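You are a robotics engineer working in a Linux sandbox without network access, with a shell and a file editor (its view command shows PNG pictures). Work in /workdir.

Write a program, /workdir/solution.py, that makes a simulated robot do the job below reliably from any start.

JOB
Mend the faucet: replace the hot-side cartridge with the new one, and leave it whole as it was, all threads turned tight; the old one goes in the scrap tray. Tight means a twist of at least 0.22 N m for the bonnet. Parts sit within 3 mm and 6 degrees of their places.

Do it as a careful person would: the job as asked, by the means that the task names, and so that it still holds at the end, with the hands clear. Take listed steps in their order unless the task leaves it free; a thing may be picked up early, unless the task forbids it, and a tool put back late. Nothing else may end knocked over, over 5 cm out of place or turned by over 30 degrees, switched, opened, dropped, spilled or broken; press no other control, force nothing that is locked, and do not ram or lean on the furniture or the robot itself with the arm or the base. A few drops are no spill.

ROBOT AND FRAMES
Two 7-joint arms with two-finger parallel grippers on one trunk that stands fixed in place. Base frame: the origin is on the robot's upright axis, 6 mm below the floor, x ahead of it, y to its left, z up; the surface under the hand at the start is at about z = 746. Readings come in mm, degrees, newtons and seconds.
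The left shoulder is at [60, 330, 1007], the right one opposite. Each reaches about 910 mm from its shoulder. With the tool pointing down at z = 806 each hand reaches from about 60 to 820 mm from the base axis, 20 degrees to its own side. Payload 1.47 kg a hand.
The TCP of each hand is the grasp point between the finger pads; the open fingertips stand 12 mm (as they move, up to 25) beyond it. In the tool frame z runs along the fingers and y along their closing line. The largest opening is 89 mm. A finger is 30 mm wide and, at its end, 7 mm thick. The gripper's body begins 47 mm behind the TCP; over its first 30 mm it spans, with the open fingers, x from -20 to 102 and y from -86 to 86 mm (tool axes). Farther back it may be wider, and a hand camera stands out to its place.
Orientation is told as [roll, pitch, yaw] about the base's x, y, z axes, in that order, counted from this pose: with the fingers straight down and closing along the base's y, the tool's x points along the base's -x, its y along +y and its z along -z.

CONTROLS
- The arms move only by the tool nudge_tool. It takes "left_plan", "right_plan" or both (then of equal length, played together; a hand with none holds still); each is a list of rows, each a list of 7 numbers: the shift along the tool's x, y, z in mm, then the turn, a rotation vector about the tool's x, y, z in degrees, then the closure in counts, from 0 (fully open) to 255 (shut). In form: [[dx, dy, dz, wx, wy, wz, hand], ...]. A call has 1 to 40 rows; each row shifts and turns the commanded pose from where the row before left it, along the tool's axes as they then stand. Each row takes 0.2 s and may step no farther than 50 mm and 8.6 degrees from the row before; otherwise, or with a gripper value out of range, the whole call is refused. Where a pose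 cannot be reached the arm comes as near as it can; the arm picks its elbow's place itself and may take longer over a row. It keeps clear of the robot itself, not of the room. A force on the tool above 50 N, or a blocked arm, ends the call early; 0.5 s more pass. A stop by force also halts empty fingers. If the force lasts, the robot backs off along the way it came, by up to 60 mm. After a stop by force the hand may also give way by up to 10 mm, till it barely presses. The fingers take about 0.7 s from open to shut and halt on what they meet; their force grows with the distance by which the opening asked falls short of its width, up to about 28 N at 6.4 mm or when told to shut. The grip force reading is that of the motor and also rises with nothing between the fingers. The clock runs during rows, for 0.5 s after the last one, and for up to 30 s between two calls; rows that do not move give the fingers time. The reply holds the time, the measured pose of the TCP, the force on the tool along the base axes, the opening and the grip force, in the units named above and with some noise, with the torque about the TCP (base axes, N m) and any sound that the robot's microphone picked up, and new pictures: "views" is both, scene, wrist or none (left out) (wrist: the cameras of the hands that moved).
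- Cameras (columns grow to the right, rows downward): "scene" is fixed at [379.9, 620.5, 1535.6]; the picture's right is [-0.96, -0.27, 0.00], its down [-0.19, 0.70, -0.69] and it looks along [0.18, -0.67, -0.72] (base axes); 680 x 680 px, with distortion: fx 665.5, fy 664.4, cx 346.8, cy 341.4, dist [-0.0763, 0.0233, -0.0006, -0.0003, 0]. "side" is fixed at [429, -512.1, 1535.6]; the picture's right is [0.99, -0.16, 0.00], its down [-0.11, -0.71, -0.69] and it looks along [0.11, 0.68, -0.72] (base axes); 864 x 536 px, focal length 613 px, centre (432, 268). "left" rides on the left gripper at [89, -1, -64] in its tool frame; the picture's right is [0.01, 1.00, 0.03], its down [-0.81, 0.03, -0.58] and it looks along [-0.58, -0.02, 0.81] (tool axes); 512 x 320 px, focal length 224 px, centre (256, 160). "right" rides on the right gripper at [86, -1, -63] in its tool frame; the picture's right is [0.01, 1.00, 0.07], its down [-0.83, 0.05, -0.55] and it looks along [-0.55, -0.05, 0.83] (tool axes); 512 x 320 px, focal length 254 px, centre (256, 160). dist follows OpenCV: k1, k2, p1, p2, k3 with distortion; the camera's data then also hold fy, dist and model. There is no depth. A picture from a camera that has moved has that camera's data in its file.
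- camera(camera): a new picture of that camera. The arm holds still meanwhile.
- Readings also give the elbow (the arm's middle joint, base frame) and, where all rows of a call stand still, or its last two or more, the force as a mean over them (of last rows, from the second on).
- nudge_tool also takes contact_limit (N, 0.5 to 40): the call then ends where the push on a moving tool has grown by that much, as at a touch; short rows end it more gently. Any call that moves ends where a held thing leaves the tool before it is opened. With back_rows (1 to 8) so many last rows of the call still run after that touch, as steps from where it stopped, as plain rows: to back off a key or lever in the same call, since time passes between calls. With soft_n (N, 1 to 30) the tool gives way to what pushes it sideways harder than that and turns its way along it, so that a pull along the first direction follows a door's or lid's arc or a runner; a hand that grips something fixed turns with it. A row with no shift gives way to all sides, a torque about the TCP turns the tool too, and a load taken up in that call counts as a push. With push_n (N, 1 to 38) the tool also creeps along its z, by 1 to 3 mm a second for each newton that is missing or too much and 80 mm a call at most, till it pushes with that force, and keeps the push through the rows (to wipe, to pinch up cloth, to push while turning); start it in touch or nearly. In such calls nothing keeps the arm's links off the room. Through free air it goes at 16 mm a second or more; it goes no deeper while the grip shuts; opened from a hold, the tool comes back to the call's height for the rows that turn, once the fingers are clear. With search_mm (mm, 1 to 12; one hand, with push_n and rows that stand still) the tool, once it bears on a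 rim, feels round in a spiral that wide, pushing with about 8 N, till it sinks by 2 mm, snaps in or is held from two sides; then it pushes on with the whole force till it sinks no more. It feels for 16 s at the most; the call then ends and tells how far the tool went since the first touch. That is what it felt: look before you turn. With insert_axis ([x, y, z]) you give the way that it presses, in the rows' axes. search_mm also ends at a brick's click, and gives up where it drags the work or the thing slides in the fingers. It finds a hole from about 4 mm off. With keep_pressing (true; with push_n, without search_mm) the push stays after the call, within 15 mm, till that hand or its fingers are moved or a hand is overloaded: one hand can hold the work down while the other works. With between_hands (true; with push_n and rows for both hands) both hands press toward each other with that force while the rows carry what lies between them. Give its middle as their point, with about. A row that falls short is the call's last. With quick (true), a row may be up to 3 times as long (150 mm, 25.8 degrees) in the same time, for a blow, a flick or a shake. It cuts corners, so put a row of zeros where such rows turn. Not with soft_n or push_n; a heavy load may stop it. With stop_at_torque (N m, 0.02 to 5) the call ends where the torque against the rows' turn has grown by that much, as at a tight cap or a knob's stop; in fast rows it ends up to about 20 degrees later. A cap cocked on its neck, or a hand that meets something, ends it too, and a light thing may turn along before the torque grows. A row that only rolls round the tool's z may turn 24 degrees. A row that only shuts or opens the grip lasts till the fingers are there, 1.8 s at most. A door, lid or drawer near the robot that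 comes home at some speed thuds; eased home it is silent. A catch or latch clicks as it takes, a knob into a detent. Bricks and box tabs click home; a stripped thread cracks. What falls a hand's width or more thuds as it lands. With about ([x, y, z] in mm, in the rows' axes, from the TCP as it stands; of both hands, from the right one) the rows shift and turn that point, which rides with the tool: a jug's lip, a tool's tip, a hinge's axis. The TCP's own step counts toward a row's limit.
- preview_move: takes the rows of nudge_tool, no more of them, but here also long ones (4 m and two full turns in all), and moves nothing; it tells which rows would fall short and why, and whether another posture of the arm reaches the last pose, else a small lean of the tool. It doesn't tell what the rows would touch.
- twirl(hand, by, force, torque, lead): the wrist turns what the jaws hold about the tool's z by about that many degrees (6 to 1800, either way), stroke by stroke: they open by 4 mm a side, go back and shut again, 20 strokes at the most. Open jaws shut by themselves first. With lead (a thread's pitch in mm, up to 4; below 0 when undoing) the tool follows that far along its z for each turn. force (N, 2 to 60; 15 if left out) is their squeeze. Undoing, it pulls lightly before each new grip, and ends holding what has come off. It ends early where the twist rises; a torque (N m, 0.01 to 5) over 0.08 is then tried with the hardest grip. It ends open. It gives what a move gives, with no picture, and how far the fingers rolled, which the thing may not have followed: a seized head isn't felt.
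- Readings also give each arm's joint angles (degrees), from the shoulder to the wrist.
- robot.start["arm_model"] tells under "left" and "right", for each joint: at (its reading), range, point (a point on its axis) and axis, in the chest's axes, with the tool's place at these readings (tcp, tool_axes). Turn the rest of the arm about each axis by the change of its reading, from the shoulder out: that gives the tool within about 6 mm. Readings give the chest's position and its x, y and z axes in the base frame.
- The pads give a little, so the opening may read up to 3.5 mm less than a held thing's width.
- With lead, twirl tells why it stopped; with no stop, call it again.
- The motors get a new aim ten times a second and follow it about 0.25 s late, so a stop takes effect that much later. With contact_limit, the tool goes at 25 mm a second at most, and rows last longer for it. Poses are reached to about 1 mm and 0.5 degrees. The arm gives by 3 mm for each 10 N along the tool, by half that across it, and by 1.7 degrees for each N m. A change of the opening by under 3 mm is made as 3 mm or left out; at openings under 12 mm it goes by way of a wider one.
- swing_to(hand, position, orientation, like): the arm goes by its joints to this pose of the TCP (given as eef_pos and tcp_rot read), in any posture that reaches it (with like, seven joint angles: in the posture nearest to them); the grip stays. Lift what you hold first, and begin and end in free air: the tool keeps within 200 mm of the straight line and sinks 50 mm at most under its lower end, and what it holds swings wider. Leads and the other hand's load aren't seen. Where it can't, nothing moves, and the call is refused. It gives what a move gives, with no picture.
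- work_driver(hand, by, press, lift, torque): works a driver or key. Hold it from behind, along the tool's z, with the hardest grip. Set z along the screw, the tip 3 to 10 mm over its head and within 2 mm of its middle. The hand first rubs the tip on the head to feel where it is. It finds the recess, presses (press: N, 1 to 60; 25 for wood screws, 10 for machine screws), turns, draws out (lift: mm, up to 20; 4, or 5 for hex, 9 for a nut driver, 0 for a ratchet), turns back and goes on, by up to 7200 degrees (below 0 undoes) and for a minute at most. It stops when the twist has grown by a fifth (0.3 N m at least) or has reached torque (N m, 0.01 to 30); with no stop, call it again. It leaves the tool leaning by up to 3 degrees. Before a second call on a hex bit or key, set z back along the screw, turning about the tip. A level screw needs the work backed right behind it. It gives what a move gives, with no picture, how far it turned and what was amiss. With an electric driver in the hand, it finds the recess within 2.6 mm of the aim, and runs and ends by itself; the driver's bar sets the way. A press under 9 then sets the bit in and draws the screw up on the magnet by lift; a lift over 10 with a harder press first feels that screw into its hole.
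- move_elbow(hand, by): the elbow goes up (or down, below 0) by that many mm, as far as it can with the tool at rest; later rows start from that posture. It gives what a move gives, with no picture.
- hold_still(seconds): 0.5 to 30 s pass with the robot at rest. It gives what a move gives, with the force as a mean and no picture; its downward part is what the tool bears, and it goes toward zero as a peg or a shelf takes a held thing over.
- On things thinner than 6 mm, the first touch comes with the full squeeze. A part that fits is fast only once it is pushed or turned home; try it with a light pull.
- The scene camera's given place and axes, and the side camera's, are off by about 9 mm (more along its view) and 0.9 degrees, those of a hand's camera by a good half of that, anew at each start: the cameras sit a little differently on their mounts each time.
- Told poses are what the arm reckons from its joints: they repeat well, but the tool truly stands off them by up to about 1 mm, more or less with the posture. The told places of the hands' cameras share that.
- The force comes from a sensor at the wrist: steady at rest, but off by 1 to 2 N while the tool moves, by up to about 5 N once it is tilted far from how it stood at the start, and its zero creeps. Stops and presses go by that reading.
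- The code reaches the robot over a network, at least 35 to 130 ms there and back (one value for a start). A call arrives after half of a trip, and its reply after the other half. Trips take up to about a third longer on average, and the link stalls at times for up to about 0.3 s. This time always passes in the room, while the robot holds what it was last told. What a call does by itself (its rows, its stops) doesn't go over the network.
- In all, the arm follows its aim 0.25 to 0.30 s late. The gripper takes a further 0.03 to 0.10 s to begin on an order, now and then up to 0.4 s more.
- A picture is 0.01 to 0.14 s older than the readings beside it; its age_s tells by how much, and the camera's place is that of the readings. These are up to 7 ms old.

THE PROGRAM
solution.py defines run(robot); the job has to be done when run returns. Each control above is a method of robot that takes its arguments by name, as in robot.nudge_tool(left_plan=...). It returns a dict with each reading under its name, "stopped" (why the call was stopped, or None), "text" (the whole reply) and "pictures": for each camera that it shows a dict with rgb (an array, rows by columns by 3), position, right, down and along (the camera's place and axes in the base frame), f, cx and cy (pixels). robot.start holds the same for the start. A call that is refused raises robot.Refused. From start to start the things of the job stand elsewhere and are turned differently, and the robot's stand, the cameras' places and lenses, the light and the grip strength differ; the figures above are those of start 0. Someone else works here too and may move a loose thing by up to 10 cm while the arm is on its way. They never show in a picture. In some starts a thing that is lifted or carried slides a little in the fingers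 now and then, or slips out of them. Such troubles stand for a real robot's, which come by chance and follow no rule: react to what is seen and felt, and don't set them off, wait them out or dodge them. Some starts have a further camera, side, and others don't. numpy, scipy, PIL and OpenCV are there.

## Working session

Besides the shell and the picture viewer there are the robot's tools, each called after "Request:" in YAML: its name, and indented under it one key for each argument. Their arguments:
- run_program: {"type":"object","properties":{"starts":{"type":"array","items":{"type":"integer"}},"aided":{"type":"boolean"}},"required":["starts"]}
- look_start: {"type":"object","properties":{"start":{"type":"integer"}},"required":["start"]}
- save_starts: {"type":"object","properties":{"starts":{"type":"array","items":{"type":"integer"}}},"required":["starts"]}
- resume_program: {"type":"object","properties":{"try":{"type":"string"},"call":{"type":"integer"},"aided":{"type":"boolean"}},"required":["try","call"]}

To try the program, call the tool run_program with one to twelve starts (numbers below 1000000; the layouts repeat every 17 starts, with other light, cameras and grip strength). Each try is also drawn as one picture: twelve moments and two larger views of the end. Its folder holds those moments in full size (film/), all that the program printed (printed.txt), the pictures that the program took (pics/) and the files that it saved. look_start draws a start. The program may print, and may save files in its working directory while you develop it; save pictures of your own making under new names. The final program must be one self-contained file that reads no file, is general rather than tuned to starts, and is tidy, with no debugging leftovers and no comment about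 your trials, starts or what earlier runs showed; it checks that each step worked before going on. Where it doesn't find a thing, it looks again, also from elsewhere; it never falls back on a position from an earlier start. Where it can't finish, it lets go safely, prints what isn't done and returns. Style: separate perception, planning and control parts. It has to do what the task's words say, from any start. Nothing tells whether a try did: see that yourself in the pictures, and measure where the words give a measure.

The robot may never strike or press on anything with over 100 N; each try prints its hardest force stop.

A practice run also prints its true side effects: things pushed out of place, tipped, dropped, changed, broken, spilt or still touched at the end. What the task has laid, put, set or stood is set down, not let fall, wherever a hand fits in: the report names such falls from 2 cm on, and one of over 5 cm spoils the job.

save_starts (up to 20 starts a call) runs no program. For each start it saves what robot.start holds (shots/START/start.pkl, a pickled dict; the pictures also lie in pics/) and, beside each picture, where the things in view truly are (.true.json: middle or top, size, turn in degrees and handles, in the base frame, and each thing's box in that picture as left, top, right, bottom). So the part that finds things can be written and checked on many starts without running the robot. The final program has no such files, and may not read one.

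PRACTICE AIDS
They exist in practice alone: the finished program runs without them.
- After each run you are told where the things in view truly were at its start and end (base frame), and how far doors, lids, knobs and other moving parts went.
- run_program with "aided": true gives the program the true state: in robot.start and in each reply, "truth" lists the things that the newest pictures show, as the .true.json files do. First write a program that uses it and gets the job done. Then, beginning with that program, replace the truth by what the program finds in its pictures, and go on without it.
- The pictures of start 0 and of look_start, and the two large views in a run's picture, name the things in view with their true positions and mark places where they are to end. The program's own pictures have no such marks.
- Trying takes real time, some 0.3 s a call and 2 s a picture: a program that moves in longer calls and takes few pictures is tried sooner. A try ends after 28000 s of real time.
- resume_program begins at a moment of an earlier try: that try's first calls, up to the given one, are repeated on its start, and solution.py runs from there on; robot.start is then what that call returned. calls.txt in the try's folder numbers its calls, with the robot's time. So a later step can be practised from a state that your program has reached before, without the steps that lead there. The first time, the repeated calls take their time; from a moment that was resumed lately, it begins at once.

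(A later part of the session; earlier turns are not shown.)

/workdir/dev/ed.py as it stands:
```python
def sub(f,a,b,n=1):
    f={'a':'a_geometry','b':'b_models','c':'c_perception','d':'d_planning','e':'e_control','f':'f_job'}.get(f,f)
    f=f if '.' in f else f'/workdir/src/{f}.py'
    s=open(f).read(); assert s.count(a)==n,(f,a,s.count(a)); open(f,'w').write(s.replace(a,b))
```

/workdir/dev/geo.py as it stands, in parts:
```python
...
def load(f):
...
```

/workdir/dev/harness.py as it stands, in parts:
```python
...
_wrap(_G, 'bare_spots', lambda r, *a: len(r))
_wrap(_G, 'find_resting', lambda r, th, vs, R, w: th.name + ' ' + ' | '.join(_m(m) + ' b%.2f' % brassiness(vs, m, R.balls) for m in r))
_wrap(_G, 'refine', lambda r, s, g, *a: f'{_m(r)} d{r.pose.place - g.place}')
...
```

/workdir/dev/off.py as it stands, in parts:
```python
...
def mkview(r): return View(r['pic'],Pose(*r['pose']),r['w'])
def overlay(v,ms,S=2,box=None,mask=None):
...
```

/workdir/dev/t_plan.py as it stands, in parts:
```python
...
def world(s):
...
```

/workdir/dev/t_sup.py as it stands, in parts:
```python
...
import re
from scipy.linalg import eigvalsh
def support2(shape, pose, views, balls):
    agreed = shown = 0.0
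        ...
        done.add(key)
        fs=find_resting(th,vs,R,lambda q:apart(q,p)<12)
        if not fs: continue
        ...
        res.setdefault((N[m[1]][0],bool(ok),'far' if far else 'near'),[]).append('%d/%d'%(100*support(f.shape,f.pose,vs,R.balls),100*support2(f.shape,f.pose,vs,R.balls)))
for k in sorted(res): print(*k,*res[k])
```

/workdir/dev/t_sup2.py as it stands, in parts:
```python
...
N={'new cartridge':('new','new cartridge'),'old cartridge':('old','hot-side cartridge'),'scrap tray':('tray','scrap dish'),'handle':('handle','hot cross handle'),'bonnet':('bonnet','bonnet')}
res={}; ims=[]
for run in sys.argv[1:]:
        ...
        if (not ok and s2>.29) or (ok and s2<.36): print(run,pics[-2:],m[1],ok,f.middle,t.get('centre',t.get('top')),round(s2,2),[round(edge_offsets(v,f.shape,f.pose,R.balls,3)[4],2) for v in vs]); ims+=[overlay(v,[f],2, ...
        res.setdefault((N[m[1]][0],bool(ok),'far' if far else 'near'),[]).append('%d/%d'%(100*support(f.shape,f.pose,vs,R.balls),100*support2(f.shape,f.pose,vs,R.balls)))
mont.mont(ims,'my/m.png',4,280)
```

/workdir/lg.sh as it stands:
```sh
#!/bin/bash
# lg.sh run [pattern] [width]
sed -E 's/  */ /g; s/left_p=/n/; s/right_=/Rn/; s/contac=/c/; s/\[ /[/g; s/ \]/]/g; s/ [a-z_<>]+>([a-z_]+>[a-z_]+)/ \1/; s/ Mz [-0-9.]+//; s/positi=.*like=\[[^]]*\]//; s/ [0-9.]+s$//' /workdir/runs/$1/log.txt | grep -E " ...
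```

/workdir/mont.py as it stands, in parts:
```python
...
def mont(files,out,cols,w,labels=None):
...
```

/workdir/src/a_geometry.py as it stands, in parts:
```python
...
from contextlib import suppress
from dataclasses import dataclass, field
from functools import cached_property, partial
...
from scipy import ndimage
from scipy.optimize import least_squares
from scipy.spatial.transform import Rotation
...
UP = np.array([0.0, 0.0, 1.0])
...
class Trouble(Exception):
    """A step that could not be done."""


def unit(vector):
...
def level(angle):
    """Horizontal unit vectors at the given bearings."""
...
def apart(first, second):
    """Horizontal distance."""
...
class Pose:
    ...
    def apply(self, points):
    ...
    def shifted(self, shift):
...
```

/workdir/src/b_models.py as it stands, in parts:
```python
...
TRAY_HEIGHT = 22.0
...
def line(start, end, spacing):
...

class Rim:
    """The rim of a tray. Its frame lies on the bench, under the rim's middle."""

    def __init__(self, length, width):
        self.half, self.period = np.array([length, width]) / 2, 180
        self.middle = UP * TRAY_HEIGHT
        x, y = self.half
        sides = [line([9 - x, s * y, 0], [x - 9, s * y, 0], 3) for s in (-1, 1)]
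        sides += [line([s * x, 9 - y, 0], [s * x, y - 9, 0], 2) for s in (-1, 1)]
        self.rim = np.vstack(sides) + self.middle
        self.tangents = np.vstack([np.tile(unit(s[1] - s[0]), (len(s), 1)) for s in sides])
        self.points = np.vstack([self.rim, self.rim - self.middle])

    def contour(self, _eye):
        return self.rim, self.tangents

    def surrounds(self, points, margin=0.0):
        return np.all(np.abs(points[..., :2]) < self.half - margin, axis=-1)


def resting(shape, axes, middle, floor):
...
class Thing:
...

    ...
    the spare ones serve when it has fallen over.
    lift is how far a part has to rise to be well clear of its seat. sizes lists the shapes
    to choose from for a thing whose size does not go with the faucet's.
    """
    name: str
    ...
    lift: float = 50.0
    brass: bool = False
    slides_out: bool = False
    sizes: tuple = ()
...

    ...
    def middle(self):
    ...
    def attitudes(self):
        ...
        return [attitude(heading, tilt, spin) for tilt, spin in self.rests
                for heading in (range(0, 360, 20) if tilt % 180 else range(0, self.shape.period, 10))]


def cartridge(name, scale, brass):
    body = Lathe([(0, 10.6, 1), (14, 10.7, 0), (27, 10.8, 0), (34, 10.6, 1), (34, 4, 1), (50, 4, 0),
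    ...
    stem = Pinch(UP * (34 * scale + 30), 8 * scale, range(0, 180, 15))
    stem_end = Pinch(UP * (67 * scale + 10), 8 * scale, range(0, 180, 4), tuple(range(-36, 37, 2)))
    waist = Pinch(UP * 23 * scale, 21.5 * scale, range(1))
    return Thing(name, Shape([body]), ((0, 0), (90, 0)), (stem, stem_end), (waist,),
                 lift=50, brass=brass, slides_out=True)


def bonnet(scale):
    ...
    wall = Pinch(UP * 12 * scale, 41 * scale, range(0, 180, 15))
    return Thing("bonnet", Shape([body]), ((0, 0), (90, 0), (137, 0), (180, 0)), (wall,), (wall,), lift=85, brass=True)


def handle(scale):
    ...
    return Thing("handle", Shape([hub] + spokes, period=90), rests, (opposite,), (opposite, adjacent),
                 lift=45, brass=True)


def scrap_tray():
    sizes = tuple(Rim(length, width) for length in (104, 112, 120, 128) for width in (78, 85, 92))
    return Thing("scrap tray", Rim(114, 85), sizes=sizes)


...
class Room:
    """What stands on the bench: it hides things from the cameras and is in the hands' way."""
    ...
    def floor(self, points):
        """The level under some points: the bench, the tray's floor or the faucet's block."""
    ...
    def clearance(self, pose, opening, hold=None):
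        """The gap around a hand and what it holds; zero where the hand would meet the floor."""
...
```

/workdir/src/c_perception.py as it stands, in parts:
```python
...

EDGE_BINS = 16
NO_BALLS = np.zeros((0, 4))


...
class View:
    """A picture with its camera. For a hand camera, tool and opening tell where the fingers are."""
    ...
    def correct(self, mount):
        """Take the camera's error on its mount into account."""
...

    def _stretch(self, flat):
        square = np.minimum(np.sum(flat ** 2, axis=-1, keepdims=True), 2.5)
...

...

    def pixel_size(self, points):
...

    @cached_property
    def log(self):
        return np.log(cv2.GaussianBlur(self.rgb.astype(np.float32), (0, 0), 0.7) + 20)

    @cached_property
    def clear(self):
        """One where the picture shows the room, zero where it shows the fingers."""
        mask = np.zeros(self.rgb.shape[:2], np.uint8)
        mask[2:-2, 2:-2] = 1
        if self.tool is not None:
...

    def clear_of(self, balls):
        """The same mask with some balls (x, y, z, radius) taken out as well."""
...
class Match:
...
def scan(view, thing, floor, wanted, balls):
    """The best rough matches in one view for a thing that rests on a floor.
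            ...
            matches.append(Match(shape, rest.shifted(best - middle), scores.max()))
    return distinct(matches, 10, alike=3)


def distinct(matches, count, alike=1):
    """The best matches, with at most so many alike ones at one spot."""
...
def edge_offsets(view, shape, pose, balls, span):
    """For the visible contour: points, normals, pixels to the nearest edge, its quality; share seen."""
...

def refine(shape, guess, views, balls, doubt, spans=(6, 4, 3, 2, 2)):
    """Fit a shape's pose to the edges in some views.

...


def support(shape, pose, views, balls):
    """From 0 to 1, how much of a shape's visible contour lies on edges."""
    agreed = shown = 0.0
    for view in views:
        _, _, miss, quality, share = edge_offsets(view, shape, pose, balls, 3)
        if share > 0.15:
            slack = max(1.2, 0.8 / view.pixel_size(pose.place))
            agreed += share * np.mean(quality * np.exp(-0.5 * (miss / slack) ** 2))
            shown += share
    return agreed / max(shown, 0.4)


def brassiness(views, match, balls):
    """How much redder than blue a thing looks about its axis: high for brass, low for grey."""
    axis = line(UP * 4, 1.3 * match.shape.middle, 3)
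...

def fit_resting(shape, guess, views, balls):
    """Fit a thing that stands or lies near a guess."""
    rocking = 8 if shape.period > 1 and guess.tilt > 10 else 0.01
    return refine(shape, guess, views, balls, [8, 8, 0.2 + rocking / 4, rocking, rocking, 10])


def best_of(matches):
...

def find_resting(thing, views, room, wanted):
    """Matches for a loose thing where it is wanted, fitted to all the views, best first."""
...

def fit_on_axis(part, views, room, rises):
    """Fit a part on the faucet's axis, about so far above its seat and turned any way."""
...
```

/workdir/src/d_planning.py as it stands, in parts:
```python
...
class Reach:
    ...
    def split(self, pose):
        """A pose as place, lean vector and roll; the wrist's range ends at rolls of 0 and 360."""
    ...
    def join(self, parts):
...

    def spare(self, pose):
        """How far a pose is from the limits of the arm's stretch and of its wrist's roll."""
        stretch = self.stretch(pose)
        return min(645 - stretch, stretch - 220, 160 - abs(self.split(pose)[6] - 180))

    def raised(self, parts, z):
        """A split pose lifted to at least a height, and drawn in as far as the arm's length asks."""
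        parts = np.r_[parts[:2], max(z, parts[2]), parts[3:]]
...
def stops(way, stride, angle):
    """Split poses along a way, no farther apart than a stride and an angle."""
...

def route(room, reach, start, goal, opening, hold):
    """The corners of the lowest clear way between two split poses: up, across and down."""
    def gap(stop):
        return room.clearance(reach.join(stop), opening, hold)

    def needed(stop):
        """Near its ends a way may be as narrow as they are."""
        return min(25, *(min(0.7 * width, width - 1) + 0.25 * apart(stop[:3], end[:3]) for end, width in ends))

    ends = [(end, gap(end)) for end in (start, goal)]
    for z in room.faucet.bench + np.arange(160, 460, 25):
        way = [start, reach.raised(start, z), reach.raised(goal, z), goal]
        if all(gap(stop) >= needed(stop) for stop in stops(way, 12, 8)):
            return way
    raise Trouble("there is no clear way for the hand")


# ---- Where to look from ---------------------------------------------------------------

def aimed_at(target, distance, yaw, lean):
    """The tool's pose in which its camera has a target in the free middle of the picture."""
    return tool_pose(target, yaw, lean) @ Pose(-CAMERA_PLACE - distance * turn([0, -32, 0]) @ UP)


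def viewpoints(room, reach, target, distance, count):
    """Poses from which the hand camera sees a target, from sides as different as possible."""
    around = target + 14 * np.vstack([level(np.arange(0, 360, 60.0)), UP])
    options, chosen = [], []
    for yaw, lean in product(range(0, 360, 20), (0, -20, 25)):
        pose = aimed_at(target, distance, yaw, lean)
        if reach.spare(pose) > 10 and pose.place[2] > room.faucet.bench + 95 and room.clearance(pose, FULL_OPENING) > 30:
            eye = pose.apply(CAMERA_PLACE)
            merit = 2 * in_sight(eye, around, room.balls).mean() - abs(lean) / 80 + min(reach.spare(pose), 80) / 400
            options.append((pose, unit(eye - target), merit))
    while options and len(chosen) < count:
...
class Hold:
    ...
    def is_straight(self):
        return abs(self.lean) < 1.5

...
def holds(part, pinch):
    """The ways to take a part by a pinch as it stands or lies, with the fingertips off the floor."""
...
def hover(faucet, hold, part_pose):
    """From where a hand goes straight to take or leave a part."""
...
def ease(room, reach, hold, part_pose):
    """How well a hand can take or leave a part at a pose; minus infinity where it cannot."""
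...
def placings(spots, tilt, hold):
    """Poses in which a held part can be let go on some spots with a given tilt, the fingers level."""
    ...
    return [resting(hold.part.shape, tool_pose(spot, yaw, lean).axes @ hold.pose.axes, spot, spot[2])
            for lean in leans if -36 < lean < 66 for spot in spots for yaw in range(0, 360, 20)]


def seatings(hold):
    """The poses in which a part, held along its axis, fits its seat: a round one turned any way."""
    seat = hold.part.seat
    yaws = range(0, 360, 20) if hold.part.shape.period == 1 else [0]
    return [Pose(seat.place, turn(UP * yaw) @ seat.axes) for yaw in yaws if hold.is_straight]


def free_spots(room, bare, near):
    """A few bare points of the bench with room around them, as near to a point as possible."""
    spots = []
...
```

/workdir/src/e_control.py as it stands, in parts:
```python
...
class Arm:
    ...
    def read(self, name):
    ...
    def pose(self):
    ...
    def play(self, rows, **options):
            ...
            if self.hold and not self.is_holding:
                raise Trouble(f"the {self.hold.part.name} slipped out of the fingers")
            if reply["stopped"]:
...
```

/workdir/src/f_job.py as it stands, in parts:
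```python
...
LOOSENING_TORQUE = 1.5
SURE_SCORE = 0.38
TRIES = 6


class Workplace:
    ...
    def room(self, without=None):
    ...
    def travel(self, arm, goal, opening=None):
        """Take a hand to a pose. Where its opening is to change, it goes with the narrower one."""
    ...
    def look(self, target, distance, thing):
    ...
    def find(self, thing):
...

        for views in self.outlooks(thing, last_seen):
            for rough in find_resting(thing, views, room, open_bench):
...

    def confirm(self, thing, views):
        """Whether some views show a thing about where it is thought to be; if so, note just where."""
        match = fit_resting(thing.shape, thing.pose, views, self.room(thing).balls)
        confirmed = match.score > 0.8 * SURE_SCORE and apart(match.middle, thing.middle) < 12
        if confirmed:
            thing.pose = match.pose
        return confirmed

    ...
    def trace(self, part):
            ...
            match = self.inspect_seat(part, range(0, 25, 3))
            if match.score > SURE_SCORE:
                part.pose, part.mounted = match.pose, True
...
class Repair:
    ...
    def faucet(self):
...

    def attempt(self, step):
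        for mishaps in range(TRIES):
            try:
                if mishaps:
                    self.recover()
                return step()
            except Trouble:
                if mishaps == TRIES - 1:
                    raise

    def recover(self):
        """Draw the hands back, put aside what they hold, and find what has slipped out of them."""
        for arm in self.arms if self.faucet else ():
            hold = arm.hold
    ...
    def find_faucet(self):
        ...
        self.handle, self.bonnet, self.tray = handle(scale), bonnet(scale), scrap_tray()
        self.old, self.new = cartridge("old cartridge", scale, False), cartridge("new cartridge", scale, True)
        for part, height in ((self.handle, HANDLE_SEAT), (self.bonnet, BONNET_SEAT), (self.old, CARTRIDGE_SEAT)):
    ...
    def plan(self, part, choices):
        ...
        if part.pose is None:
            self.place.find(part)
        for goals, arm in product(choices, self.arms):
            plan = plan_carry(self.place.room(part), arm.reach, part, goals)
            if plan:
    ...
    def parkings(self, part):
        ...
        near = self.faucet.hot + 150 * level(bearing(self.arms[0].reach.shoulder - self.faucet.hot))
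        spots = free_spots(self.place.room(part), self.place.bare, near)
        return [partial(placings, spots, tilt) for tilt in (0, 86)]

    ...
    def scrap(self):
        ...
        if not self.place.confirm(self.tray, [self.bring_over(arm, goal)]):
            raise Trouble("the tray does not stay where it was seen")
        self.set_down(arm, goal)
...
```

View /workdir/my/m.png

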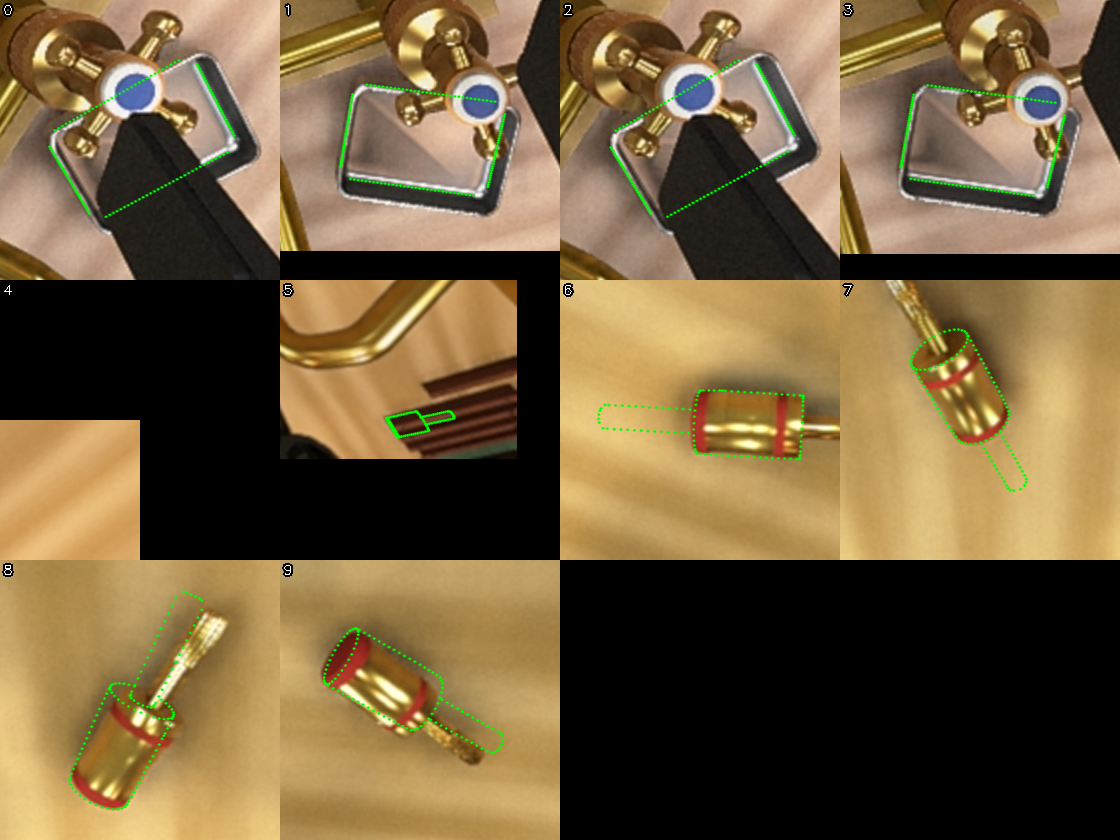

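```bash
cd /workdir && cat > dev/t_tray.py <<'EOF'
__name__='x'
exec(open('/workdir/dev/t_plan.py').read())
import re
ims=[]
for run in ['021_start12','022_start2','022_start9','022_start16']:
    s=int(run.split('start')[1]); j=world(s%17); rec={r['n']:r for r in pickle.load(open(f'runs/{run}/rec.pkl','rb'))}
    txt=open(f'runs/{run}/log.txt').read().split('STEP pull')[0]; pics=[int(x) for x in re.findall(r'#(\d+) pic',txt)][-2:]
    t=tr.truth(s)['scrap dish'][0]; print(t['size'])
    for n in pics:
        v=mkview(rec[n]).correct(Pose(*rec[n]['mount'])); L,W=sorted(t['size'][:2])[::-1]
        ims.append(overlay(v,[Match(Rim(L,W),j.tray.pose),Match(Rim(L-10,W-10),j.tray.pose.shifted(-UP*18))],2,75))
mont.mont(ims,'my/m.png',4,300)
EOF
python dev/t_tray.py
```

```text
[120.0, 88.0]
[106.0, 86.0]
[106.0, 86.0]
[110.0, 81.0]
```

View /workdir/my/m.png

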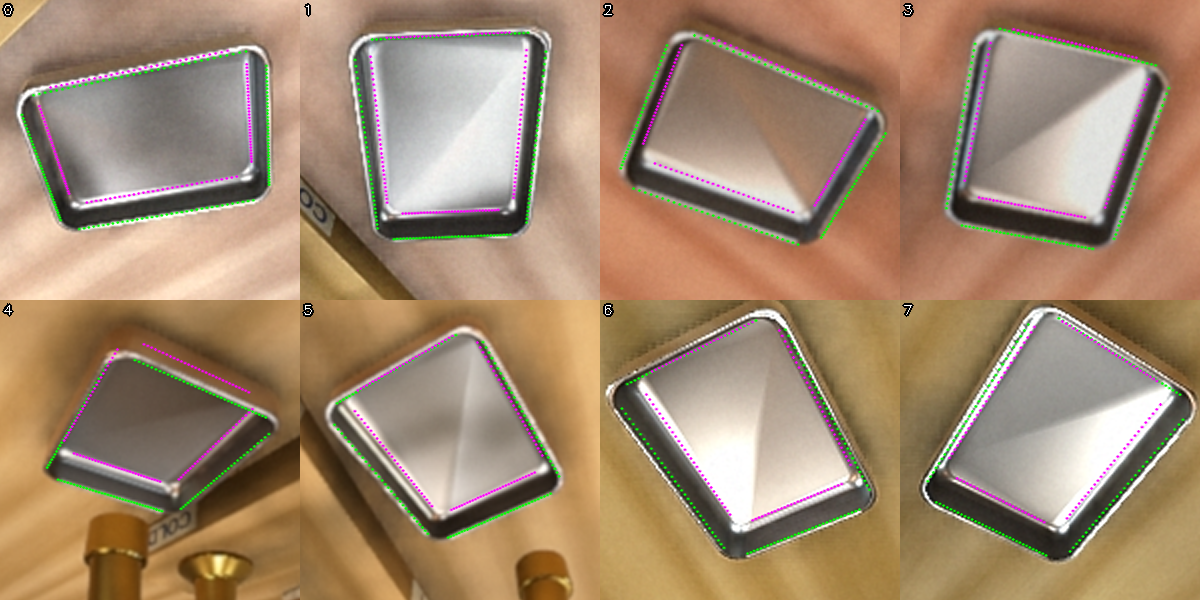

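```bash
cd /workdir && python - <<'EOF'
exec(open('/workdir/dev/ed.py').read())
def between(f,a,b,new):
    f='/workdir/src/'+{'a':'a_geometry','b':'b_models','c':'c_perception','d':'d_planning','e':'e_control','f':'f_job'}[f]+'.py'
    s=open(f).read(); assert s.count(a)==1,(a,s.count(a)); i=s.index(a); k=s.index(b,i); open(f,'w').write(s[:i]+new+s[k:])
import inspect
open('/workdir/dev/ed.py','a').write('''
def between(f,a,b,new):
    f='/workdir/src/'+{'a':'a_geometry','b':'b_models','c':'c_perception','d':'d_planning','e':'e_control','f':'f_job'}[f]+'.py'
    s=open(f).read(); assert s.count(a)==1,(a,s.count(a)); i=s.index(a); k=s.index(b,i); open(f,'w').write(s[:i]+new+s[k:])
''')
sub('a','from scipy.optimize','from scipy.linalg import eigvalsh\nfrom scipy.optimize')
sub('a','''    """A step that could not be done."""
''','''    """A step that could not be done. Its cost is taken from the patience for trying again."""
    cost = 3


class Mishap(Trouble):
    """Trouble that comes by chance, such as a part that slips or is moved."""
    cost = 1
''')
between('b','class Rim:','    def surrounds','''class Rim:
    """A tray, known by its rim and the edge of its floor. Its frame lies on the bench, under its middle."""

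    def __init__(self, length, width):
        self.half, self.period = np.array([length, width]) / 2, 180
        self.middle = UP * TRAY_HEIGHT
        x, y = self.half
        sides = [line([9 - x, s * y, 0], [x - 9, s * y, 0], 3) for s in (-1, 1)]
        sides += [line([s * x, 9 - y, 0], [s * x, y - 9, 0], 2) for s in (-1, 1)]
        foot = np.vstack(sides)
        self.rim, self.floor_edge = foot + self.middle, foot * [1 - 4.5 / x, 1 - 4.5 / y, 0] + UP * 5
        self.tangents = np.vstack([np.tile(unit(s[1] - s[0]), (len(s), 1)) for s in sides])
        self.points = np.vstack([self.rim, foot])

    def contour(self, eye):
        sight = eye - self.floor_edge
        shown = self.surrounds(self.floor_edge + sight * (self.rim - self.floor_edge)[:, 2:] / sight[:, 2:], 4)
        return np.vstack([self.rim, self.floor_edge[shown]]), np.vstack([self.tangents, self.tangents[shown]])

''')
sub('b',"""    lift is how far a part has to rise to be well clear of its seat. sizes lists the shapes
    to choose from for a thing whose size does not go with the faucet's.
""","""    lift is how far a part has to rise to be well clear of its seat. tint is 1 if it has to look
    like brass and -1 if it has to look grey; sure is the score from which a match is believed.
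    sizes lists the shapes to choose from for a thing whose size does not go with the faucet's.
""")
sub('b',"    brass: bool = False\n","    tint: int = 0\n    sure: float = 0.3\n")
sub('b',"def cartridge(name, scale, brass)","def cartridge(name, scale, tint)")
sub('b',"lift=50, brass=brass,","tint=tint,")
sub('b',"lift=85, brass=True","lift=85")
sub('b',""",
                 lift=45, brass=True""",", lift=45")
sub('b',"(104, 112, 120, 128) for width in (78, 85, 92))","(106, 114, 122, 130) for width in (81, 88, 95))")
sub('b',"Rim(114, 85), sizes=sizes","Rim(118, 88), tint=-1, sure=0.45, sizes=sizes")
sub('b',"tuple(range(-36, 37, 2))","tuple(range(-35, 36, 2))")
sub('d',"abs(self.lean) < 1.5","abs(self.lean) < 0.5")
sub('f','scale, False), cartridge("new cartridge", scale, True)','scale, -1), cartridge("new cartridge", scale, 1)')
sub('b',"(range(0, 360, 20) if tilt % 180","(range(0, 360, 15) if tilt % 180")
# perception
between('c','def support(','def brassiness','''def support(shape, pose, views, balls):
    """From 0 to 1, how much of a shape's visible contour lies on edges, in its weakest direction."""
    agreed = shown = 0.0
    for view in views:
        _, normals, miss, quality, share = edge_offsets(view, shape, pose, balls, 3)
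        if share > 0.15:
            slack = max(1.2, 0.8 / view.pixel_size(pose.place))
            on_edge = quality * np.exp(-0.5 * (miss / slack) ** 2)
            agreed += share * eigvalsh(normals.T * on_edge @ normals, normals.T @ normals + np.eye(2))[0]
            shown += share
    return agreed / max(shown, 0.4)


''')
sub('c','''    def _stretch(self''','''    @cached_property
    def halved(self):
        """The same view with half as many pixels each way."""
        picture = dict(zip(("right", "down", "along"), self.camera.axes.T), position=self.camera.place,
                       **dict(zip(("f", "fy", "cx", "cy"), np.r_[self.focal, self.centre + 1] / 2)),
                       rgb=cv2.pyrDown(self.rgb), dist=self.bend)
        return View(picture, self.tool, self.opening)

    def _stretch(self''')
between('c','def find_resting','def fit_on_axis','''def find_resting(thing, views, room, wanted, coarse=False):
    """Matches for a loose thing where it is wanted, fitted to all the views, best first.

    Views from near by are best searched coarsely.
    """
    rough = [match for view in views for z in room.levels for match in
             scan(view.halved if coarse else view, thing, z, lambda at: wanted(at) & (room.floor(at) == z), room.balls)]
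    fits = [fit_resting(thing.shape, match.pose, views, room.balls) for match in distinct(rough, 30, alike=8)]
    fits = [best_of(fit_resting(shape, fit.pose, views, room.balls) for shape in thing.sizes or [thing.shape])
            for fit in distinct(fits, 8, alike=2)]
    for fit in fits:
        fit.score -= np.clip(1.5 * thing.tint * (BRASS_THRESHOLD - brassiness(views, fit, room.balls)), 0, 0.3)
    return distinct(fits, 3)


''')
sub('c',"EDGE_BINS = 16\n","EDGE_BINS = 16\nBRASS_THRESHOLD = 0.42\n")
sub('c',"return distinct(matches, 10, alike=3)","return distinct(matches, 14, alike=4)")
sub('c',"spans=(6, 4, 3, 2, 2)","spans=(8, 6, 4, 3, 2)")
# planning
between('d','    def spare(self','    def raised','''    def spare(self, pose):
        """How far a pose is from the limits of the arm's stretch and roll, and from the other, resting arm."""
        stretch = self.stretch(pose)
        from_other = apart(pose.apply([(0, 0, 0), (0, 0, -247)]), np.array([190, -400 * self.sign, 0])).min()
        return min(645 - stretch, stretch - 220, 160 - abs(self.split(pose)[6] - 180), from_other - 300)

''')
between('d','def route(','# ---- Where to look','''def route(room, reach, start, goal, opening, hold):
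    """The corners of a low, clear way between two split poses: up, across and down.

    From under the spout or the like, the way first steps aside.
    """
    def gap(stop):
        return room.clearance(reach.join(stop), opening, hold)

    def needed(stop):
        """Near its ends a way may be as narrow as they are."""
        return min(25, *(min(0.7 * width, width - 1) + 0.2 * apart(stop[:3], end[:3]) for end, width in ends))

    def is_clear(way):
        return all(gap(stop) >= needed(stop) for stop in stops(way, 12, 8))

    def foot_of_climb(end):
        steps = [(0, 0)] + list(product((25, 50, 90), range(0, 360, 45)))
        for foot in (end + np.r_[length * level(heading), 0, 0, 0, 0] for length, heading in steps):
            if reach.stretch(reach.join(foot)) <= max(645, reach.stretch(reach.join(end))):
                if is_clear([end, foot, reach.raised(foot, heights[4])]):
                    return foot
        return end

    ends = [(end, gap(end)) for end in (start, goal)]
    heights = room.faucet.bench + np.arange(160, 460, 25)
    first, last = foot_of_climb(start), foot_of_climb(goal)
    for z in heights:
        way = [start, first, reach.raised(first, z), reach.raised(last, z), last, goal]
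        if is_clear(way):
            return way
    raise Trouble("there is no clear way for the hand")


''')
sub('d','''            for lean in leans if -36 < lean < 66 for spot in spots for yaw in range(0, 360, 20)]
''','''            for lean in leans if -36 < lean < 66 for spot in spots for yaw in range(0, 360, 20)]


def layings(room, reach, spots, hold):
    """Poses in which a held part can be laid on its side, turned so that another grip can stand it up."""
    def can_stand_up(pose):
        lying = replace(hold.part, pose=pose)
        return any(-36 < regrip.lean < 66 and np.isfinite(ease(room, reach, regrip, pose))
                   for pinch in lying.spare_pinches for regrip in holds(lying, pinch))

    return list(filter(can_stand_up, placings(spots, 86, hold)))
''')
sub('a',"import dataclass, field","import dataclass, field, replace")
sub('f','''        spots = free_spots(self.place.room(part), self.place.bare, near)
        return [partial(placings, spots, tilt) for tilt in (0, 86)]''','''        room = self.place.room(part)
        spots = free_spots(room, self.place.bare, near)
        return [partial(placings, spots, 0), partial(layings, room, self.arms[0].reach, spots)]''')
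# job
sub('f',"SURE_SCORE = 0.38\nTRIES = 6\n","PATIENCE = 14\n")
between('f','        for views in self.outlooks(thing, last_seen):','    def confirm','''        def is_near(spot, points):
            return apart(points, spot) < 35

        distance = 130 + np.ptp(thing.shape.points, axis=0).max()
        roughs = (rough for views in self.outlooks(thing, last_seen)
                  for rough in find_resting(thing, views, room, open_bench) if rough.score > 0.7 * thing.sure)
        best = Match(thing.shape, None)
        for rough in roughs:
            close = self.look(rough.middle, distance, thing)
            best = best_of([best] + find_resting(thing, close, room, partial(is_near, rough.middle), coarse=True))
            if best.score > 1.15 * thing.sure:
                break
        if best.score < 0.85 * thing.sure:
            raise Trouble(f"the {thing.name} is nowhere to be seen")
        thing.shape, thing.pose = best.shape, best.pose

''')
sub('f',"match.score > 0.8 * SURE_SCORE","match.score > 0.85 * thing.sure")
sub('f',"match.score > SURE_SCORE","match.score > part.sure")
between('f','    def attempt(self','    def recover','''    def attempt(self, step):
        spent = 0
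        while True:
            try:
                if spent:
                    self.recover()
                return step()
            except Trouble as trouble:
                spent += trouble.cost
                if spent > PATIENCE:
                    raise

''')
sub('f','''            self.place.find(part)
            raise Trouble(f"the {part.name} does not stay where it was seen")
''','''            expected = part.pose
            self.place.find(part)
            if np.linalg.norm(part.pose.place - expected.place) > 3 or part.pose.z @ expected.z < 0.99:
                raise Mishap(f"the {part.name} does not stay where it was seen")
            self.place.travel(arm, hover(self.faucet, hold, part.pose), hold.opening)
''')
sub('f','raise Trouble("the tray does not stay','raise Mishap("the tray does not stay')
sub('e','raise Trouble(f"the {self.hold.part.name} slipped','raise Mishap(f"the {self.hold.part.name} slipped')
sub('/workdir/dev/harness.py',"lambda r, th, vs, R, w: th.name","lambda r, th, vs, R, w: th.name")
EOF
sed -i 's/fs=find_resting(th,vs,R,lambda q:apart(q,p)<12)/fs=find_resting(th,vs,R,lambda q:apart(q,p)<35,coarse=not far)/; s/.append(.%d\/%d.%(100\*support(f.shape,f.pose,vs,R.balls),100\*support2(f.shape,f.pose,vs,R.balls)))/.append("%d"%(100*f.score)+("(%.1f)"%apart(np.array(t.get("centre",t.get("top"))),f.middle) if ok else ""))/' dev/t_sup.py; python dev/t_sup.py 018_start12 021_start12 022_start2 022_start9 022_start16 022_start14
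```

```text
bonnet True far 59(0.6)
bonnet True near 59(0.5)
handle False far 5 3 12 9 10 6 28 5 11 17 3 9 14 9 11 20 16 25 24 35 3 19 19 16
handle False near 3 24 11 25 10 12 8 8 9 10 8 9 9 19 8 7 7 12 23 7 12 11 19 18 9 17 8 10 8 6 10 7 12 9 19 6 18
handle True far 45(2.3) 45(2.0)
handle True near 50(1.2) 42(0.7)
new False far 21 21
new False near 12 19 16 10 7 11 -18
new True far 45(0.3) 48(0.6) 54(1.0) 50(1.6) 46(1.4) 40(1.4) 38(1.0)
new True near 42(6.6) 40(0.8) 53(0.8) 57(0.9) 46(1.2) 49(1.4) 49(1.3) 43(0.6) 46(1.3) 39(0.7) 43(0.8) 47(0.8)
old False far 42
old False near 9
old True near 45(0.5)
tray False far 26
tray True far 60(2.1) 65(0.5) 31(8.5)
tray True near 53(4.8) 67(1.1) 50(1.8) 53(3.2) 60(0.2)
```

```bash
cd /workdir && sed -i 's/sure=0.45/sure=0.38/' src/b_models.py && cat > dev/t_one.py <<'EOF'
__name__='x'
exec(open('/workdir/dev/t_plan.py').read())
ims=[]
for spec in sys.argv[1:]:
    run,name,*pics=spec.split(','); s=int(run.split('start')[1]); j=world(s%17); rec={r['n']:r for r in pickle.load(open(f'runs/{run}/rec.pkl','rb'))}
    th=getattr(j,name); rs=[rec[int(n)] for n in pics]; vs=[mkview(r).correct(Pose(*r['mount'])) for r in rs]
    R=Room(j.faucet,j.place.leaflet,[] if th is j.tray else [j.tray])
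    t=rs[-1]['truth'][dict(new='new cartridge',old='hot-side cartridge',tray='scrap dish',handle='hot cross handle',bonnet='bonnet')[name]]; p=np.array(t.get('centre',t.get('top')))
    fs=find_resting(th,vs,R,lambda q:apart(q,p)<35,coarse=True)
    print(p,[(f.middle,round(f.pose.tilt),round(float(f.score),2),getattr(f.shape,'half',None)) for f in fs])
    ims+=[overlay(v,fs[:1],3,70,v.clear_of(R.balls)) for v in vs]
mont.mont(ims,'my/m.png',4,320)
EOF
python dev/t_one.py 018_start12,new,33,35 018_start12,tray,37,39
```

```text
[733. -30. 769.] [(array([725.03, -32.88, 769.88]), 0, 0.12, None), (array([721.6 ,  -6.76, 746.24]), 90, 0.1, None), (array([745.2 , -16.67, 746.24]), 90, -0.11, None)]
[526. -34. 738.] [(array([523.73, -38.19, 756.91]), 0, 0.53, array([65., 44.])), (array([539.56, -18.13, 756.96]), 0, 0.25, array([53. , 40.5])), (array([542.29, -59.79, 756.98]), 0, 0.18, array([65. , 47.5]))]
```

View /workdir/my/m.png

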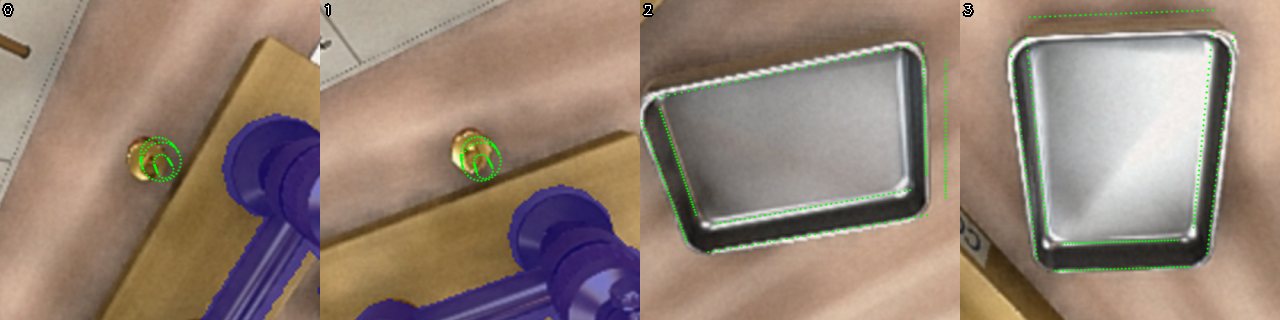

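```bash
cd /workdir && python - <<'EOF'
exec(open('/workdir/dev/ed.py').read())
sub('c',"spans=(8, 6, 4, 3, 2)","spans=(4, 3, 2, 2)")
sub('c','''    return refine(shape, guess, views, balls, [8, 8, 0.2 + rocking / 4, rocking, rocking, 10])
''','''    doubt = [8, 8, 0.2 + rocking / 4, rocking, rocking, 10]
    return best_of(refine(shape, guess, views, balls, doubt, spans) for spans in ((3, 3, 2), (7, 5, 4, 3, 2)))
''')
between('c','def find_resting','    fits = [fit_resting','''def find_resting(thing, views, room, wanted, near=False):
    """Matches for a loose thing where it is wanted, fitted to all the views, best first.

    Views from near by are also scanned at half their size.
    """
    scanned = views + [view.halved for view in views if near]
    rough = [match for view in scanned for z in room.levels for match in
             scan(view, thing, z, lambda points: wanted(points) & (room.floor(points) == z), room.balls)]
''')
sub('f',"coarse=True","near=True")
EOF
sed -i 's/coarse=/near=/' dev/t_sup.py dev/t_one.py; python dev/t_one.py 018_start12,new,33,35 018_start12,tray,37,39;  time python dev/t_sup.py 018_start12 021_start12 022_start2 022_start9 022_start16
```

```text
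[733. -30. 769.] [(array([732.89, -30.26, 769.89]), 0, 0.45, None), (array([721.71,  -6.64, 746.24]), 90, 0.08, None), (array([711.7 , -47.11, 746.24]), 90, -0.02, None)]
[526. -34. 738.] [(array([526.11, -34.42, 756.83]), 0, 0.65, array([61., 44.])), (array([552.41, -29.96, 757.03]), 0, 0.27, array([65., 44.])), (array([542.31, -59.85, 756.98]), 0, 0.18, array([65. , 47.5]))]
bonnet True far 59(0.6)
bonnet True near 59(0.5)
new False far 21 21
new False near 13 20 16 15 8 11 -19
new True far 44(0.3) 49(0.5) 54(1.0) 49(1.6) 46(1.4) 40(1.4) 37(1.0)
new True near 42(6.6) 41(0.9) 53(0.8) 58(0.9) 47(1.2) 49(1.4) 49(1.3) 44(0.6) 46(1.3) 40(0.9) 42(0.7)
old False far 42
old False near 11
old True near 45(0.5)
tray False far 29
tray True far 64(1.8) 66(0.1)
tray True near 65(0.4) 71(0.7) 51(3.2) 56(1.9)
real	0m54.542s
user	0m54.050s
sys	0m0.688s
```

```bash
cd /workdir && python - <<'EOF'
s=open('dev/t_sup.py').read()
s=s.replace("        res.setdefault(","        if ok and apart(np.array(t.get('centre',t.get('top'))),f.middle)>3: print(run,pics[-2:],m[1],ok,f.middle,f.pose.tilt,t.get('centre',t.get('top'))); ims+=[overlay(v,[f],2,70) for v in vs]\n        res.setdefault(").replace("res={}","res={}; ims=[]").replace("for k in sorted(res): print(*k,*res[k])","mont.mont(ims,'my/m.png',4,280)")
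open('dev/t_sup2.py','w').write(s)
EOF
python dev/t_sup2.py 021_start12 022_start2 022_start9
```

```text
022_start2 [61, 63] new cartridge True [717.81 -29.85 762.89] 0.00010007742249042067 [724.0, -32.0, 763.0]
022_start2 [69, 71] scrap tray True [ 546.25 -212.67  752.58] 0.0003240146915125802 [548.0, -210.0, 735.0]
```

View /workdir/my/m.png

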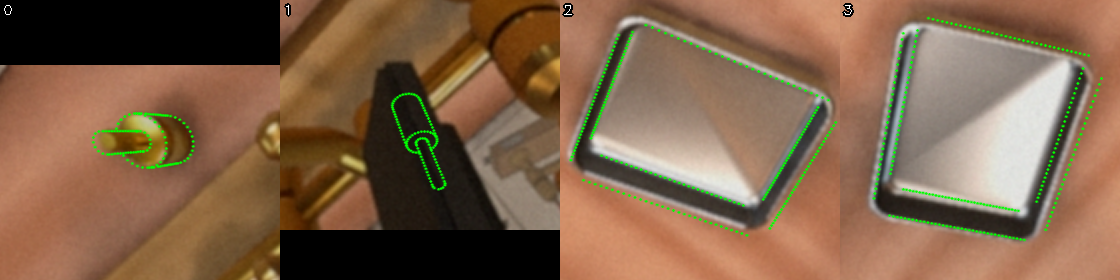

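```bash
cd /workdir && python - <<'EOF'
exec(open('/workdir/dev/ed.py').read())
sub('c','''def find_resting(''','''def polish(thing, guess, views, balls):
    """The best fit among several that begin around a guess, and among a thing's sizes."""
    steps = np.vstack([np.zeros(3), 4 * level(np.arange(0, 360, 72.0))])
    return best_of(fit_resting(shape, guess.shifted(step), views, balls)
                   for shape, step in product(thing.sizes or [thing.shape], steps))


def find_resting(''')
between('c','    fits = [best_of(fit_resting(shape, fit.pose','def fit_on_axis','''    fits = [polish(thing, fit.pose, views, room.balls) for fit in distinct(fits, 2 if near else 5)]
    for fit in fits:
        fit.score -= np.clip(1.5 * thing.tint * (BRASS_THRESHOLD - brassiness(views, fit, room.balls)), 0, 0.3)
    return distinct(fits, 3)


''')
sub('f',"match = fit_resting(thing.shape, thing.pose, views","match = polish(thing, thing.pose, views")
sub('f',"            thing.pose = match.pose\n        return confirmed","            thing.shape, thing.pose = match.shape, match.pose\n        return confirmed")
EOF
time python dev/t_sup.py 021_start12 022_start2 022_start9;  ./lg.sh 022_start2 . 200 | sed -n '1,/STEP pull/p' | grep -vE "views_from" | cut -c1-170 | tr '\n' '~' | sed 's/ pic left~/p /g' | tr '~' '\n'
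```

```text
new False near 13 20 16
new True far 50(0.5)
new True near 44(6.8) 41(0.9) 54(0.8)
old False far 42
old False near 12
old True near 45(0.5)
tray False far 30
tray True far 68(3.9)
tray True near 71(0.8) 50(1.9) 60(3.7)
 T ('new c', [724, -32, 763], -143, 0) ('hot c', [658, 94, 881], -92, 0) ('cold ', [652, -98, 881], -92, 0) ('scrap', [548, -210, 735], -73, None)
 T ('bonne', [658, 94, 848], 126, 0)
STEP find the faucet
#1 t3 rest_arms>sweep n11 [319.2 470.3 1106.9] [0. -0.1 68.5] F [0.2 0. 0.3] w 88.8 j-35,-107
#2 t5 rest_arms>unwind  [319.6 469.9 1106.8] [0.1 0. 68.6] F [0.1 0. -0.3] w 88.8 j-4,-137
#3 t8 rest_arms>sweep Rn11 [319.6 -470.2 1106.9] [0.2 -0.2 -68.2] F [-0.2 0.2 -0.2] w 88.8 j-31,-113
#4 t9 rest_arms>unwind  [319.7 -470.1 1106.5] [0.2 -0.2 -68.4] F [0. -0.1 0.1] w 88.8 j-3,-137
#5 t13 travel>sweep n15 [589.6 48.9 1090.6] [-0.1 0.2 10.3] F [0. 0. 0.3] w 88.8 j23,-136
#6p #7 t18 travel>sweep n24 [614.6 60.2 1066.4] [0.1 30.3 -179.9] F [0. 0. 0.2] w 88.8 j4,41
#8p  * find_caps [654.2 84.7 916. 638.7 -81.4 916.]
 * find_leaflet [138.9 -117.2 0.] 0 bench 774.3 scale 0.834
#9 t22 travel>sweep n15 [631.8 85.4 1033.9] [0.1 -19.8 -80.] F [-0.6 0.4 -0.2] w 88.8 j-2,110
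#10p #11 t28 travel>sweep n22 [634.5 21.2 1058.9] [-0.1 24.9 119.9] F [-0.6 0.1 -0.4] w 88.8 j19,-38
#12p #13 t31 travel>sweep n12 [581.5 -52.6 1033.9] [0.1 -20. 39.8] F [0.3 -0.1 0.1] w 88.8 j21,-89
#14p #15 t32 travel>sweep n5 [566.9 -26.6 1033.5] [0. -20. 19.9] F [0.1 -0.1 0.3] w 88.8 j26,-107
#16p  * adjust n=[0, 0, 1, 1, 0, 1] [656.9 91.8 894.4 650.2 -97.3 894.3] mount [-6.4 -2.8 0.8] [-0.1 0. -0.] rms 0.12
#17 t35 travel>sweep n7 [654.8 91.4 947.1] [-0.3 -19.7 20.6] F [0.3 -0.1 0.3] w 88.8 j21,-116
#18p #19 t37 travel>sweep n7 [665.3 105.4 945.4] [-0.2 -0.4 59.8] F [-0.2 0.2 0.1] w 88.8 j19,-93
#20p #21 t40 travel>sweep n15 [640.7 97.6 945.2] [0.4 -0.1 160.] F [-0.1 0.5 0.2] w 88.8 j3,2
#22p #23 t44 travel>sweep n15 [653.9 75.7 944.9] [0. 0.5 -99.9] F [0.1 0.3 0.2] w 88.8 j-12,99
#24p  * adjust n=[0, 0, 1, 1, 0, 1, 0, 0, 0, 0] [657.2 92.4 894.3 650. -97.9 894.] mount [-6.3 -3.6 -0.5] [-0.2 0. 0.1] rms 0.13
#25 t46 travel>set_opening n1 [653.9 75.7 944.9] [0. 0.5 -100.] F [-0.1 0.1 0.2] w 0.0 j-12,99
#26 t47 travel>sweep n2 [657.5 92.8 942.4] [-0.2 0. -98.5] F [-0.3 0.2 0.3] w 0.0 j-13,98
#27 t51 feel_top>feel n27 c3 [657.8 92.5 917.7] [0.3 -0.1 -98.5] F [-0.3 0.5 0.6] w 0.0 j-13,98 TOUCH 20 
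#28 t52 feel_top>feel n2 c40 [657.5 92.4 921.8] [0.3 -0.1 -98.5] F [-0.1 -0.1 0.1] w 0.0 j-13,98
#29 t54 slide>feel n6 c8.0 [657.4 92.2 942.5] [-0.2 0. -98.5] F [0.2 0.2 0.] w 0.0 j-13,98
 * adjust n=[0, 0, 1, 1, 0, 1, 0, 0, 0, 0] [657.3 92.4 893.3 650.5 -98.2 893.2] mount [-6.3 -4.3 -0.4] [-0.3 -0. -0.] rms 0.16
 * find_leaflet [139.8 -105.2 0.] -0 bench 731.1 scale 0.954
 * bare_spots 818
 * fit_on_axis handle [657.3 92.5 880.7] tilt0 yaw-2 s0.49 d[0.1 0.1 0.4]
STEP find the new cartridge
 * find_resting new cartridge [607.2 -544.1 741.4] tilt90 yaw-167 s0.55 b0.80 | [524.7 -541.7 741.4] tilt90 yaw-14 s0.52 b0.79 | [526.1 -598.4 741.4] tilt90 yaw12 s0.50 b
#30 t62 rest_arms>sweep n16 [318.7 469.8 1106.4] [-0.2 -0.1 -48.1] F [0.3 -0.1 0.1] w 0.0 j-24,121
#31 t64 rest_arms>unwind  [319.1 469.6 1106.2] [-0.2 -0.2 -48.3] F [-0.1 0. 0.6] w 0.0 j0,103
#32 t68 travel>sweep Rn16 [625.2 -75.9 1024.4] [-0.2 0. -40.] F [0. -0.1 0.1] w 88.8 j21,-110
#33 pic right
#34 t72 travel>sweep Rn18 [627. -107. 1026.3] [-0.3 25.2 -160.2] F [-0.2 0. -0.1] w 88.8 j7,3
#35 pic right
#36 t74 travel>sweep Rn10 [676.9 -119.6 1024.2] [-0.2 0.1 140.1] F [0.2 -0.2 -0.3] w 88.8 j0,58
#37 pic right
#38 t77 travel>sweep Rn10 [643.4 -131.9 1024.8] [0. 0.1 80.] F [0.3 0. -0.2] w 88.8 j-10,116
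#39 pic right
#40 t79 travel>sweep Rn5 [649.5 -89.9 955.4] [0.2 0.1 99.9] F [0. -0.2 0.] w 88.8 j-6,100
#41 pic right
#42 t83 travel>sweep Rn15 [641.9 -101.1 957.4] [0. 0.2 -159.9] F [0.2 0. 0.3] w 88.8 j9,4
#43 pic right
#44 t86 travel>sweep Rn15 [655.8 -105. 955.6] [0.2 0.1 -60.1] F [0. -0.1 -0.2] w 88.8 j25,-91
#45 pic right
#46 t88 travel>sweep Rn7 [636.7 -94.3 955.6] [-0.2 -19.7 -19.9] F [0.1 -0.1 0.1] w 88.8 j31,-114
#47 pic right
 * adjust n=[1, 1, 1, 1, 1, 1, 1, 1] [657.3 92.4 893.3 651.5 -97.9 893.4] mount [7.9 2.5 2.7] [-0.1 -0. -0.] rms 0.20
#48 t94 travel>sweep Rn24 [622.9 -544. 843.7] [0.3 0.1 179.9] F [0. 0. -0.4] w 88.8 j0,-20
#49 pic right
#50 t99 travel>sweep Rn19 [605.1 -558.7 842.1] [0.3 -0.1 80.2] F [0. -0.2 -0.1] w 88.8 j-16,70
#51 pic right
 * find_resting new cartridge [583.3 -561.3 741.5] tilt90 yaw179 s0.24 b0.64 | [610.9 -540.4 741.4] tilt90 yaw176 s0.18 b0.58 | [611.2 -577.7 741.4] tilt90 yaw-5 s0.17 b0
#52 t102 travel>sweep Rn8 [521.8 -556.3 841.4] [-0.2 -0.1 79.9] F [0.1 -0.1 -0.1] w 88.8 j-18,68
#53 pic right
#54 t106 travel>sweep Rn19 [539.3 -542. 841.4] [-0.1 0.3 179.8] F [0.1 -0.3 -0.2] w 88.8 j-7,-26
#55 pic right
 * find_resting new cartridge [530.2 -537.5 741.4] tilt90 yaw-0 s0.21 b0.60 | [498.7 -537.3 741.4] tilt90 yaw-1 s0.20 b0.63 | [533.9 -574.7 741.4] tilt90 yaw179 s0.14 b0.
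#56 t109 travel>sweep Rn7 [540.9 -599.1 842.6] [0.2 -0.2 -179.7] F [0.1 -0.1 0.1] w 88.8 j-9,-32
#57 pic right
#58 t114 travel>sweep Rn19 [523.2 -612.7 841.9] [0.2 0. 79.9] F [0. -0.1 -0.2] w 88.8 j-23,60
#59 pic right
 * find_resting new cartridge [528.7 -600.2 741.5] tilt90 yaw179 s0.24 b0.66 | [496.2 -592.1 741.4] tilt90 yaw1 s0.16 b0.64 | [526.8 -627.9 741.4] tilt90 yaw-2 s0.16 b0.6
#60 t119 travel>sweep Rn19 [596.5 -50.2 939.8] [-0.2 0. 139.9] F [-0.1 -0.4 -0.1] w 88.8 j3,68
#61 pic right
#62 t124 travel>sweep Rn21 [492.3 71.6 937.6] [0. 0.1 -60.] F [0.3 -0.1 -0.4] w 88.8 j31,-67
#63 pic right
 * find_resting new cartridge [717.7 -30. 763.1] tilt0 yaw-0 s0.46 b1.17 | [507.1 273.2 741.4] tilt90 yaw-68 s0.30 b0.45 | [542.6 -149.2 741.5] tilt90 yaw-159 s0.18 b0.51
#64 t129 travel>sweep Rn11 [707. -50.2 911.3] [0.2 24.8 -119.8] F [0.2 -0.1 -0.5] w 88.8 j22,-43
#65 pic right
#66 t131 travel>sweep Rn5 [700.1 -44.4 910.2] [0. 25.1 -140.2] F [0.3 0. 0.1] w 88.8 j13,-19
#67 pic right
 * find_resting new cartridge [724.6 -32.6 763.1] tilt0 yaw-0 s0.45 b1.37 | [696.1 -51.5 741.4] tilt90 yaw84 s0.23 b0.68 | [695. -25.7 741.4] tilt90 yaw179 s0.17 b0.69
STEP find the scrap tray
 * find_resting scrap tray [551.7 -208.7 753.1] tilt0 yaw107 s0.71 b0.29 | [558.5 -599.3 753.1] tilt0 yaw-2 s0.60 b0.79 | [184.9 -97. 753.1] tilt0 yaw-2 s0.60 b0.11
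#68 t137 travel>sweep Rn11 [583.3 -183.2 895.9] [0.1 0.1 -139.6] F [0. -0.1 -0.1] w 88.8 j9,-22
#69 pic right
#70 t140 travel>sweep Rn14 [572.1 -243.8 895.5] [0. -0.1 119.9] F [-0.1 0. -0.1] w 88.8 j-3,68
#71 pic right
 * find_resting scrap tray [546.4 -208.4 753.] tilt0 yaw107 s0.69 b0.17 | [559.7 -230.1 753.1] tilt0 yaw107 s0.38 b0.24 | [522.7 -218.8 753.1] tilt0 yaw106 s0.27 b0.02
STEP pull the handle off
real	0m31.399s
user	0m31.204s
sys	0m0.400s
```

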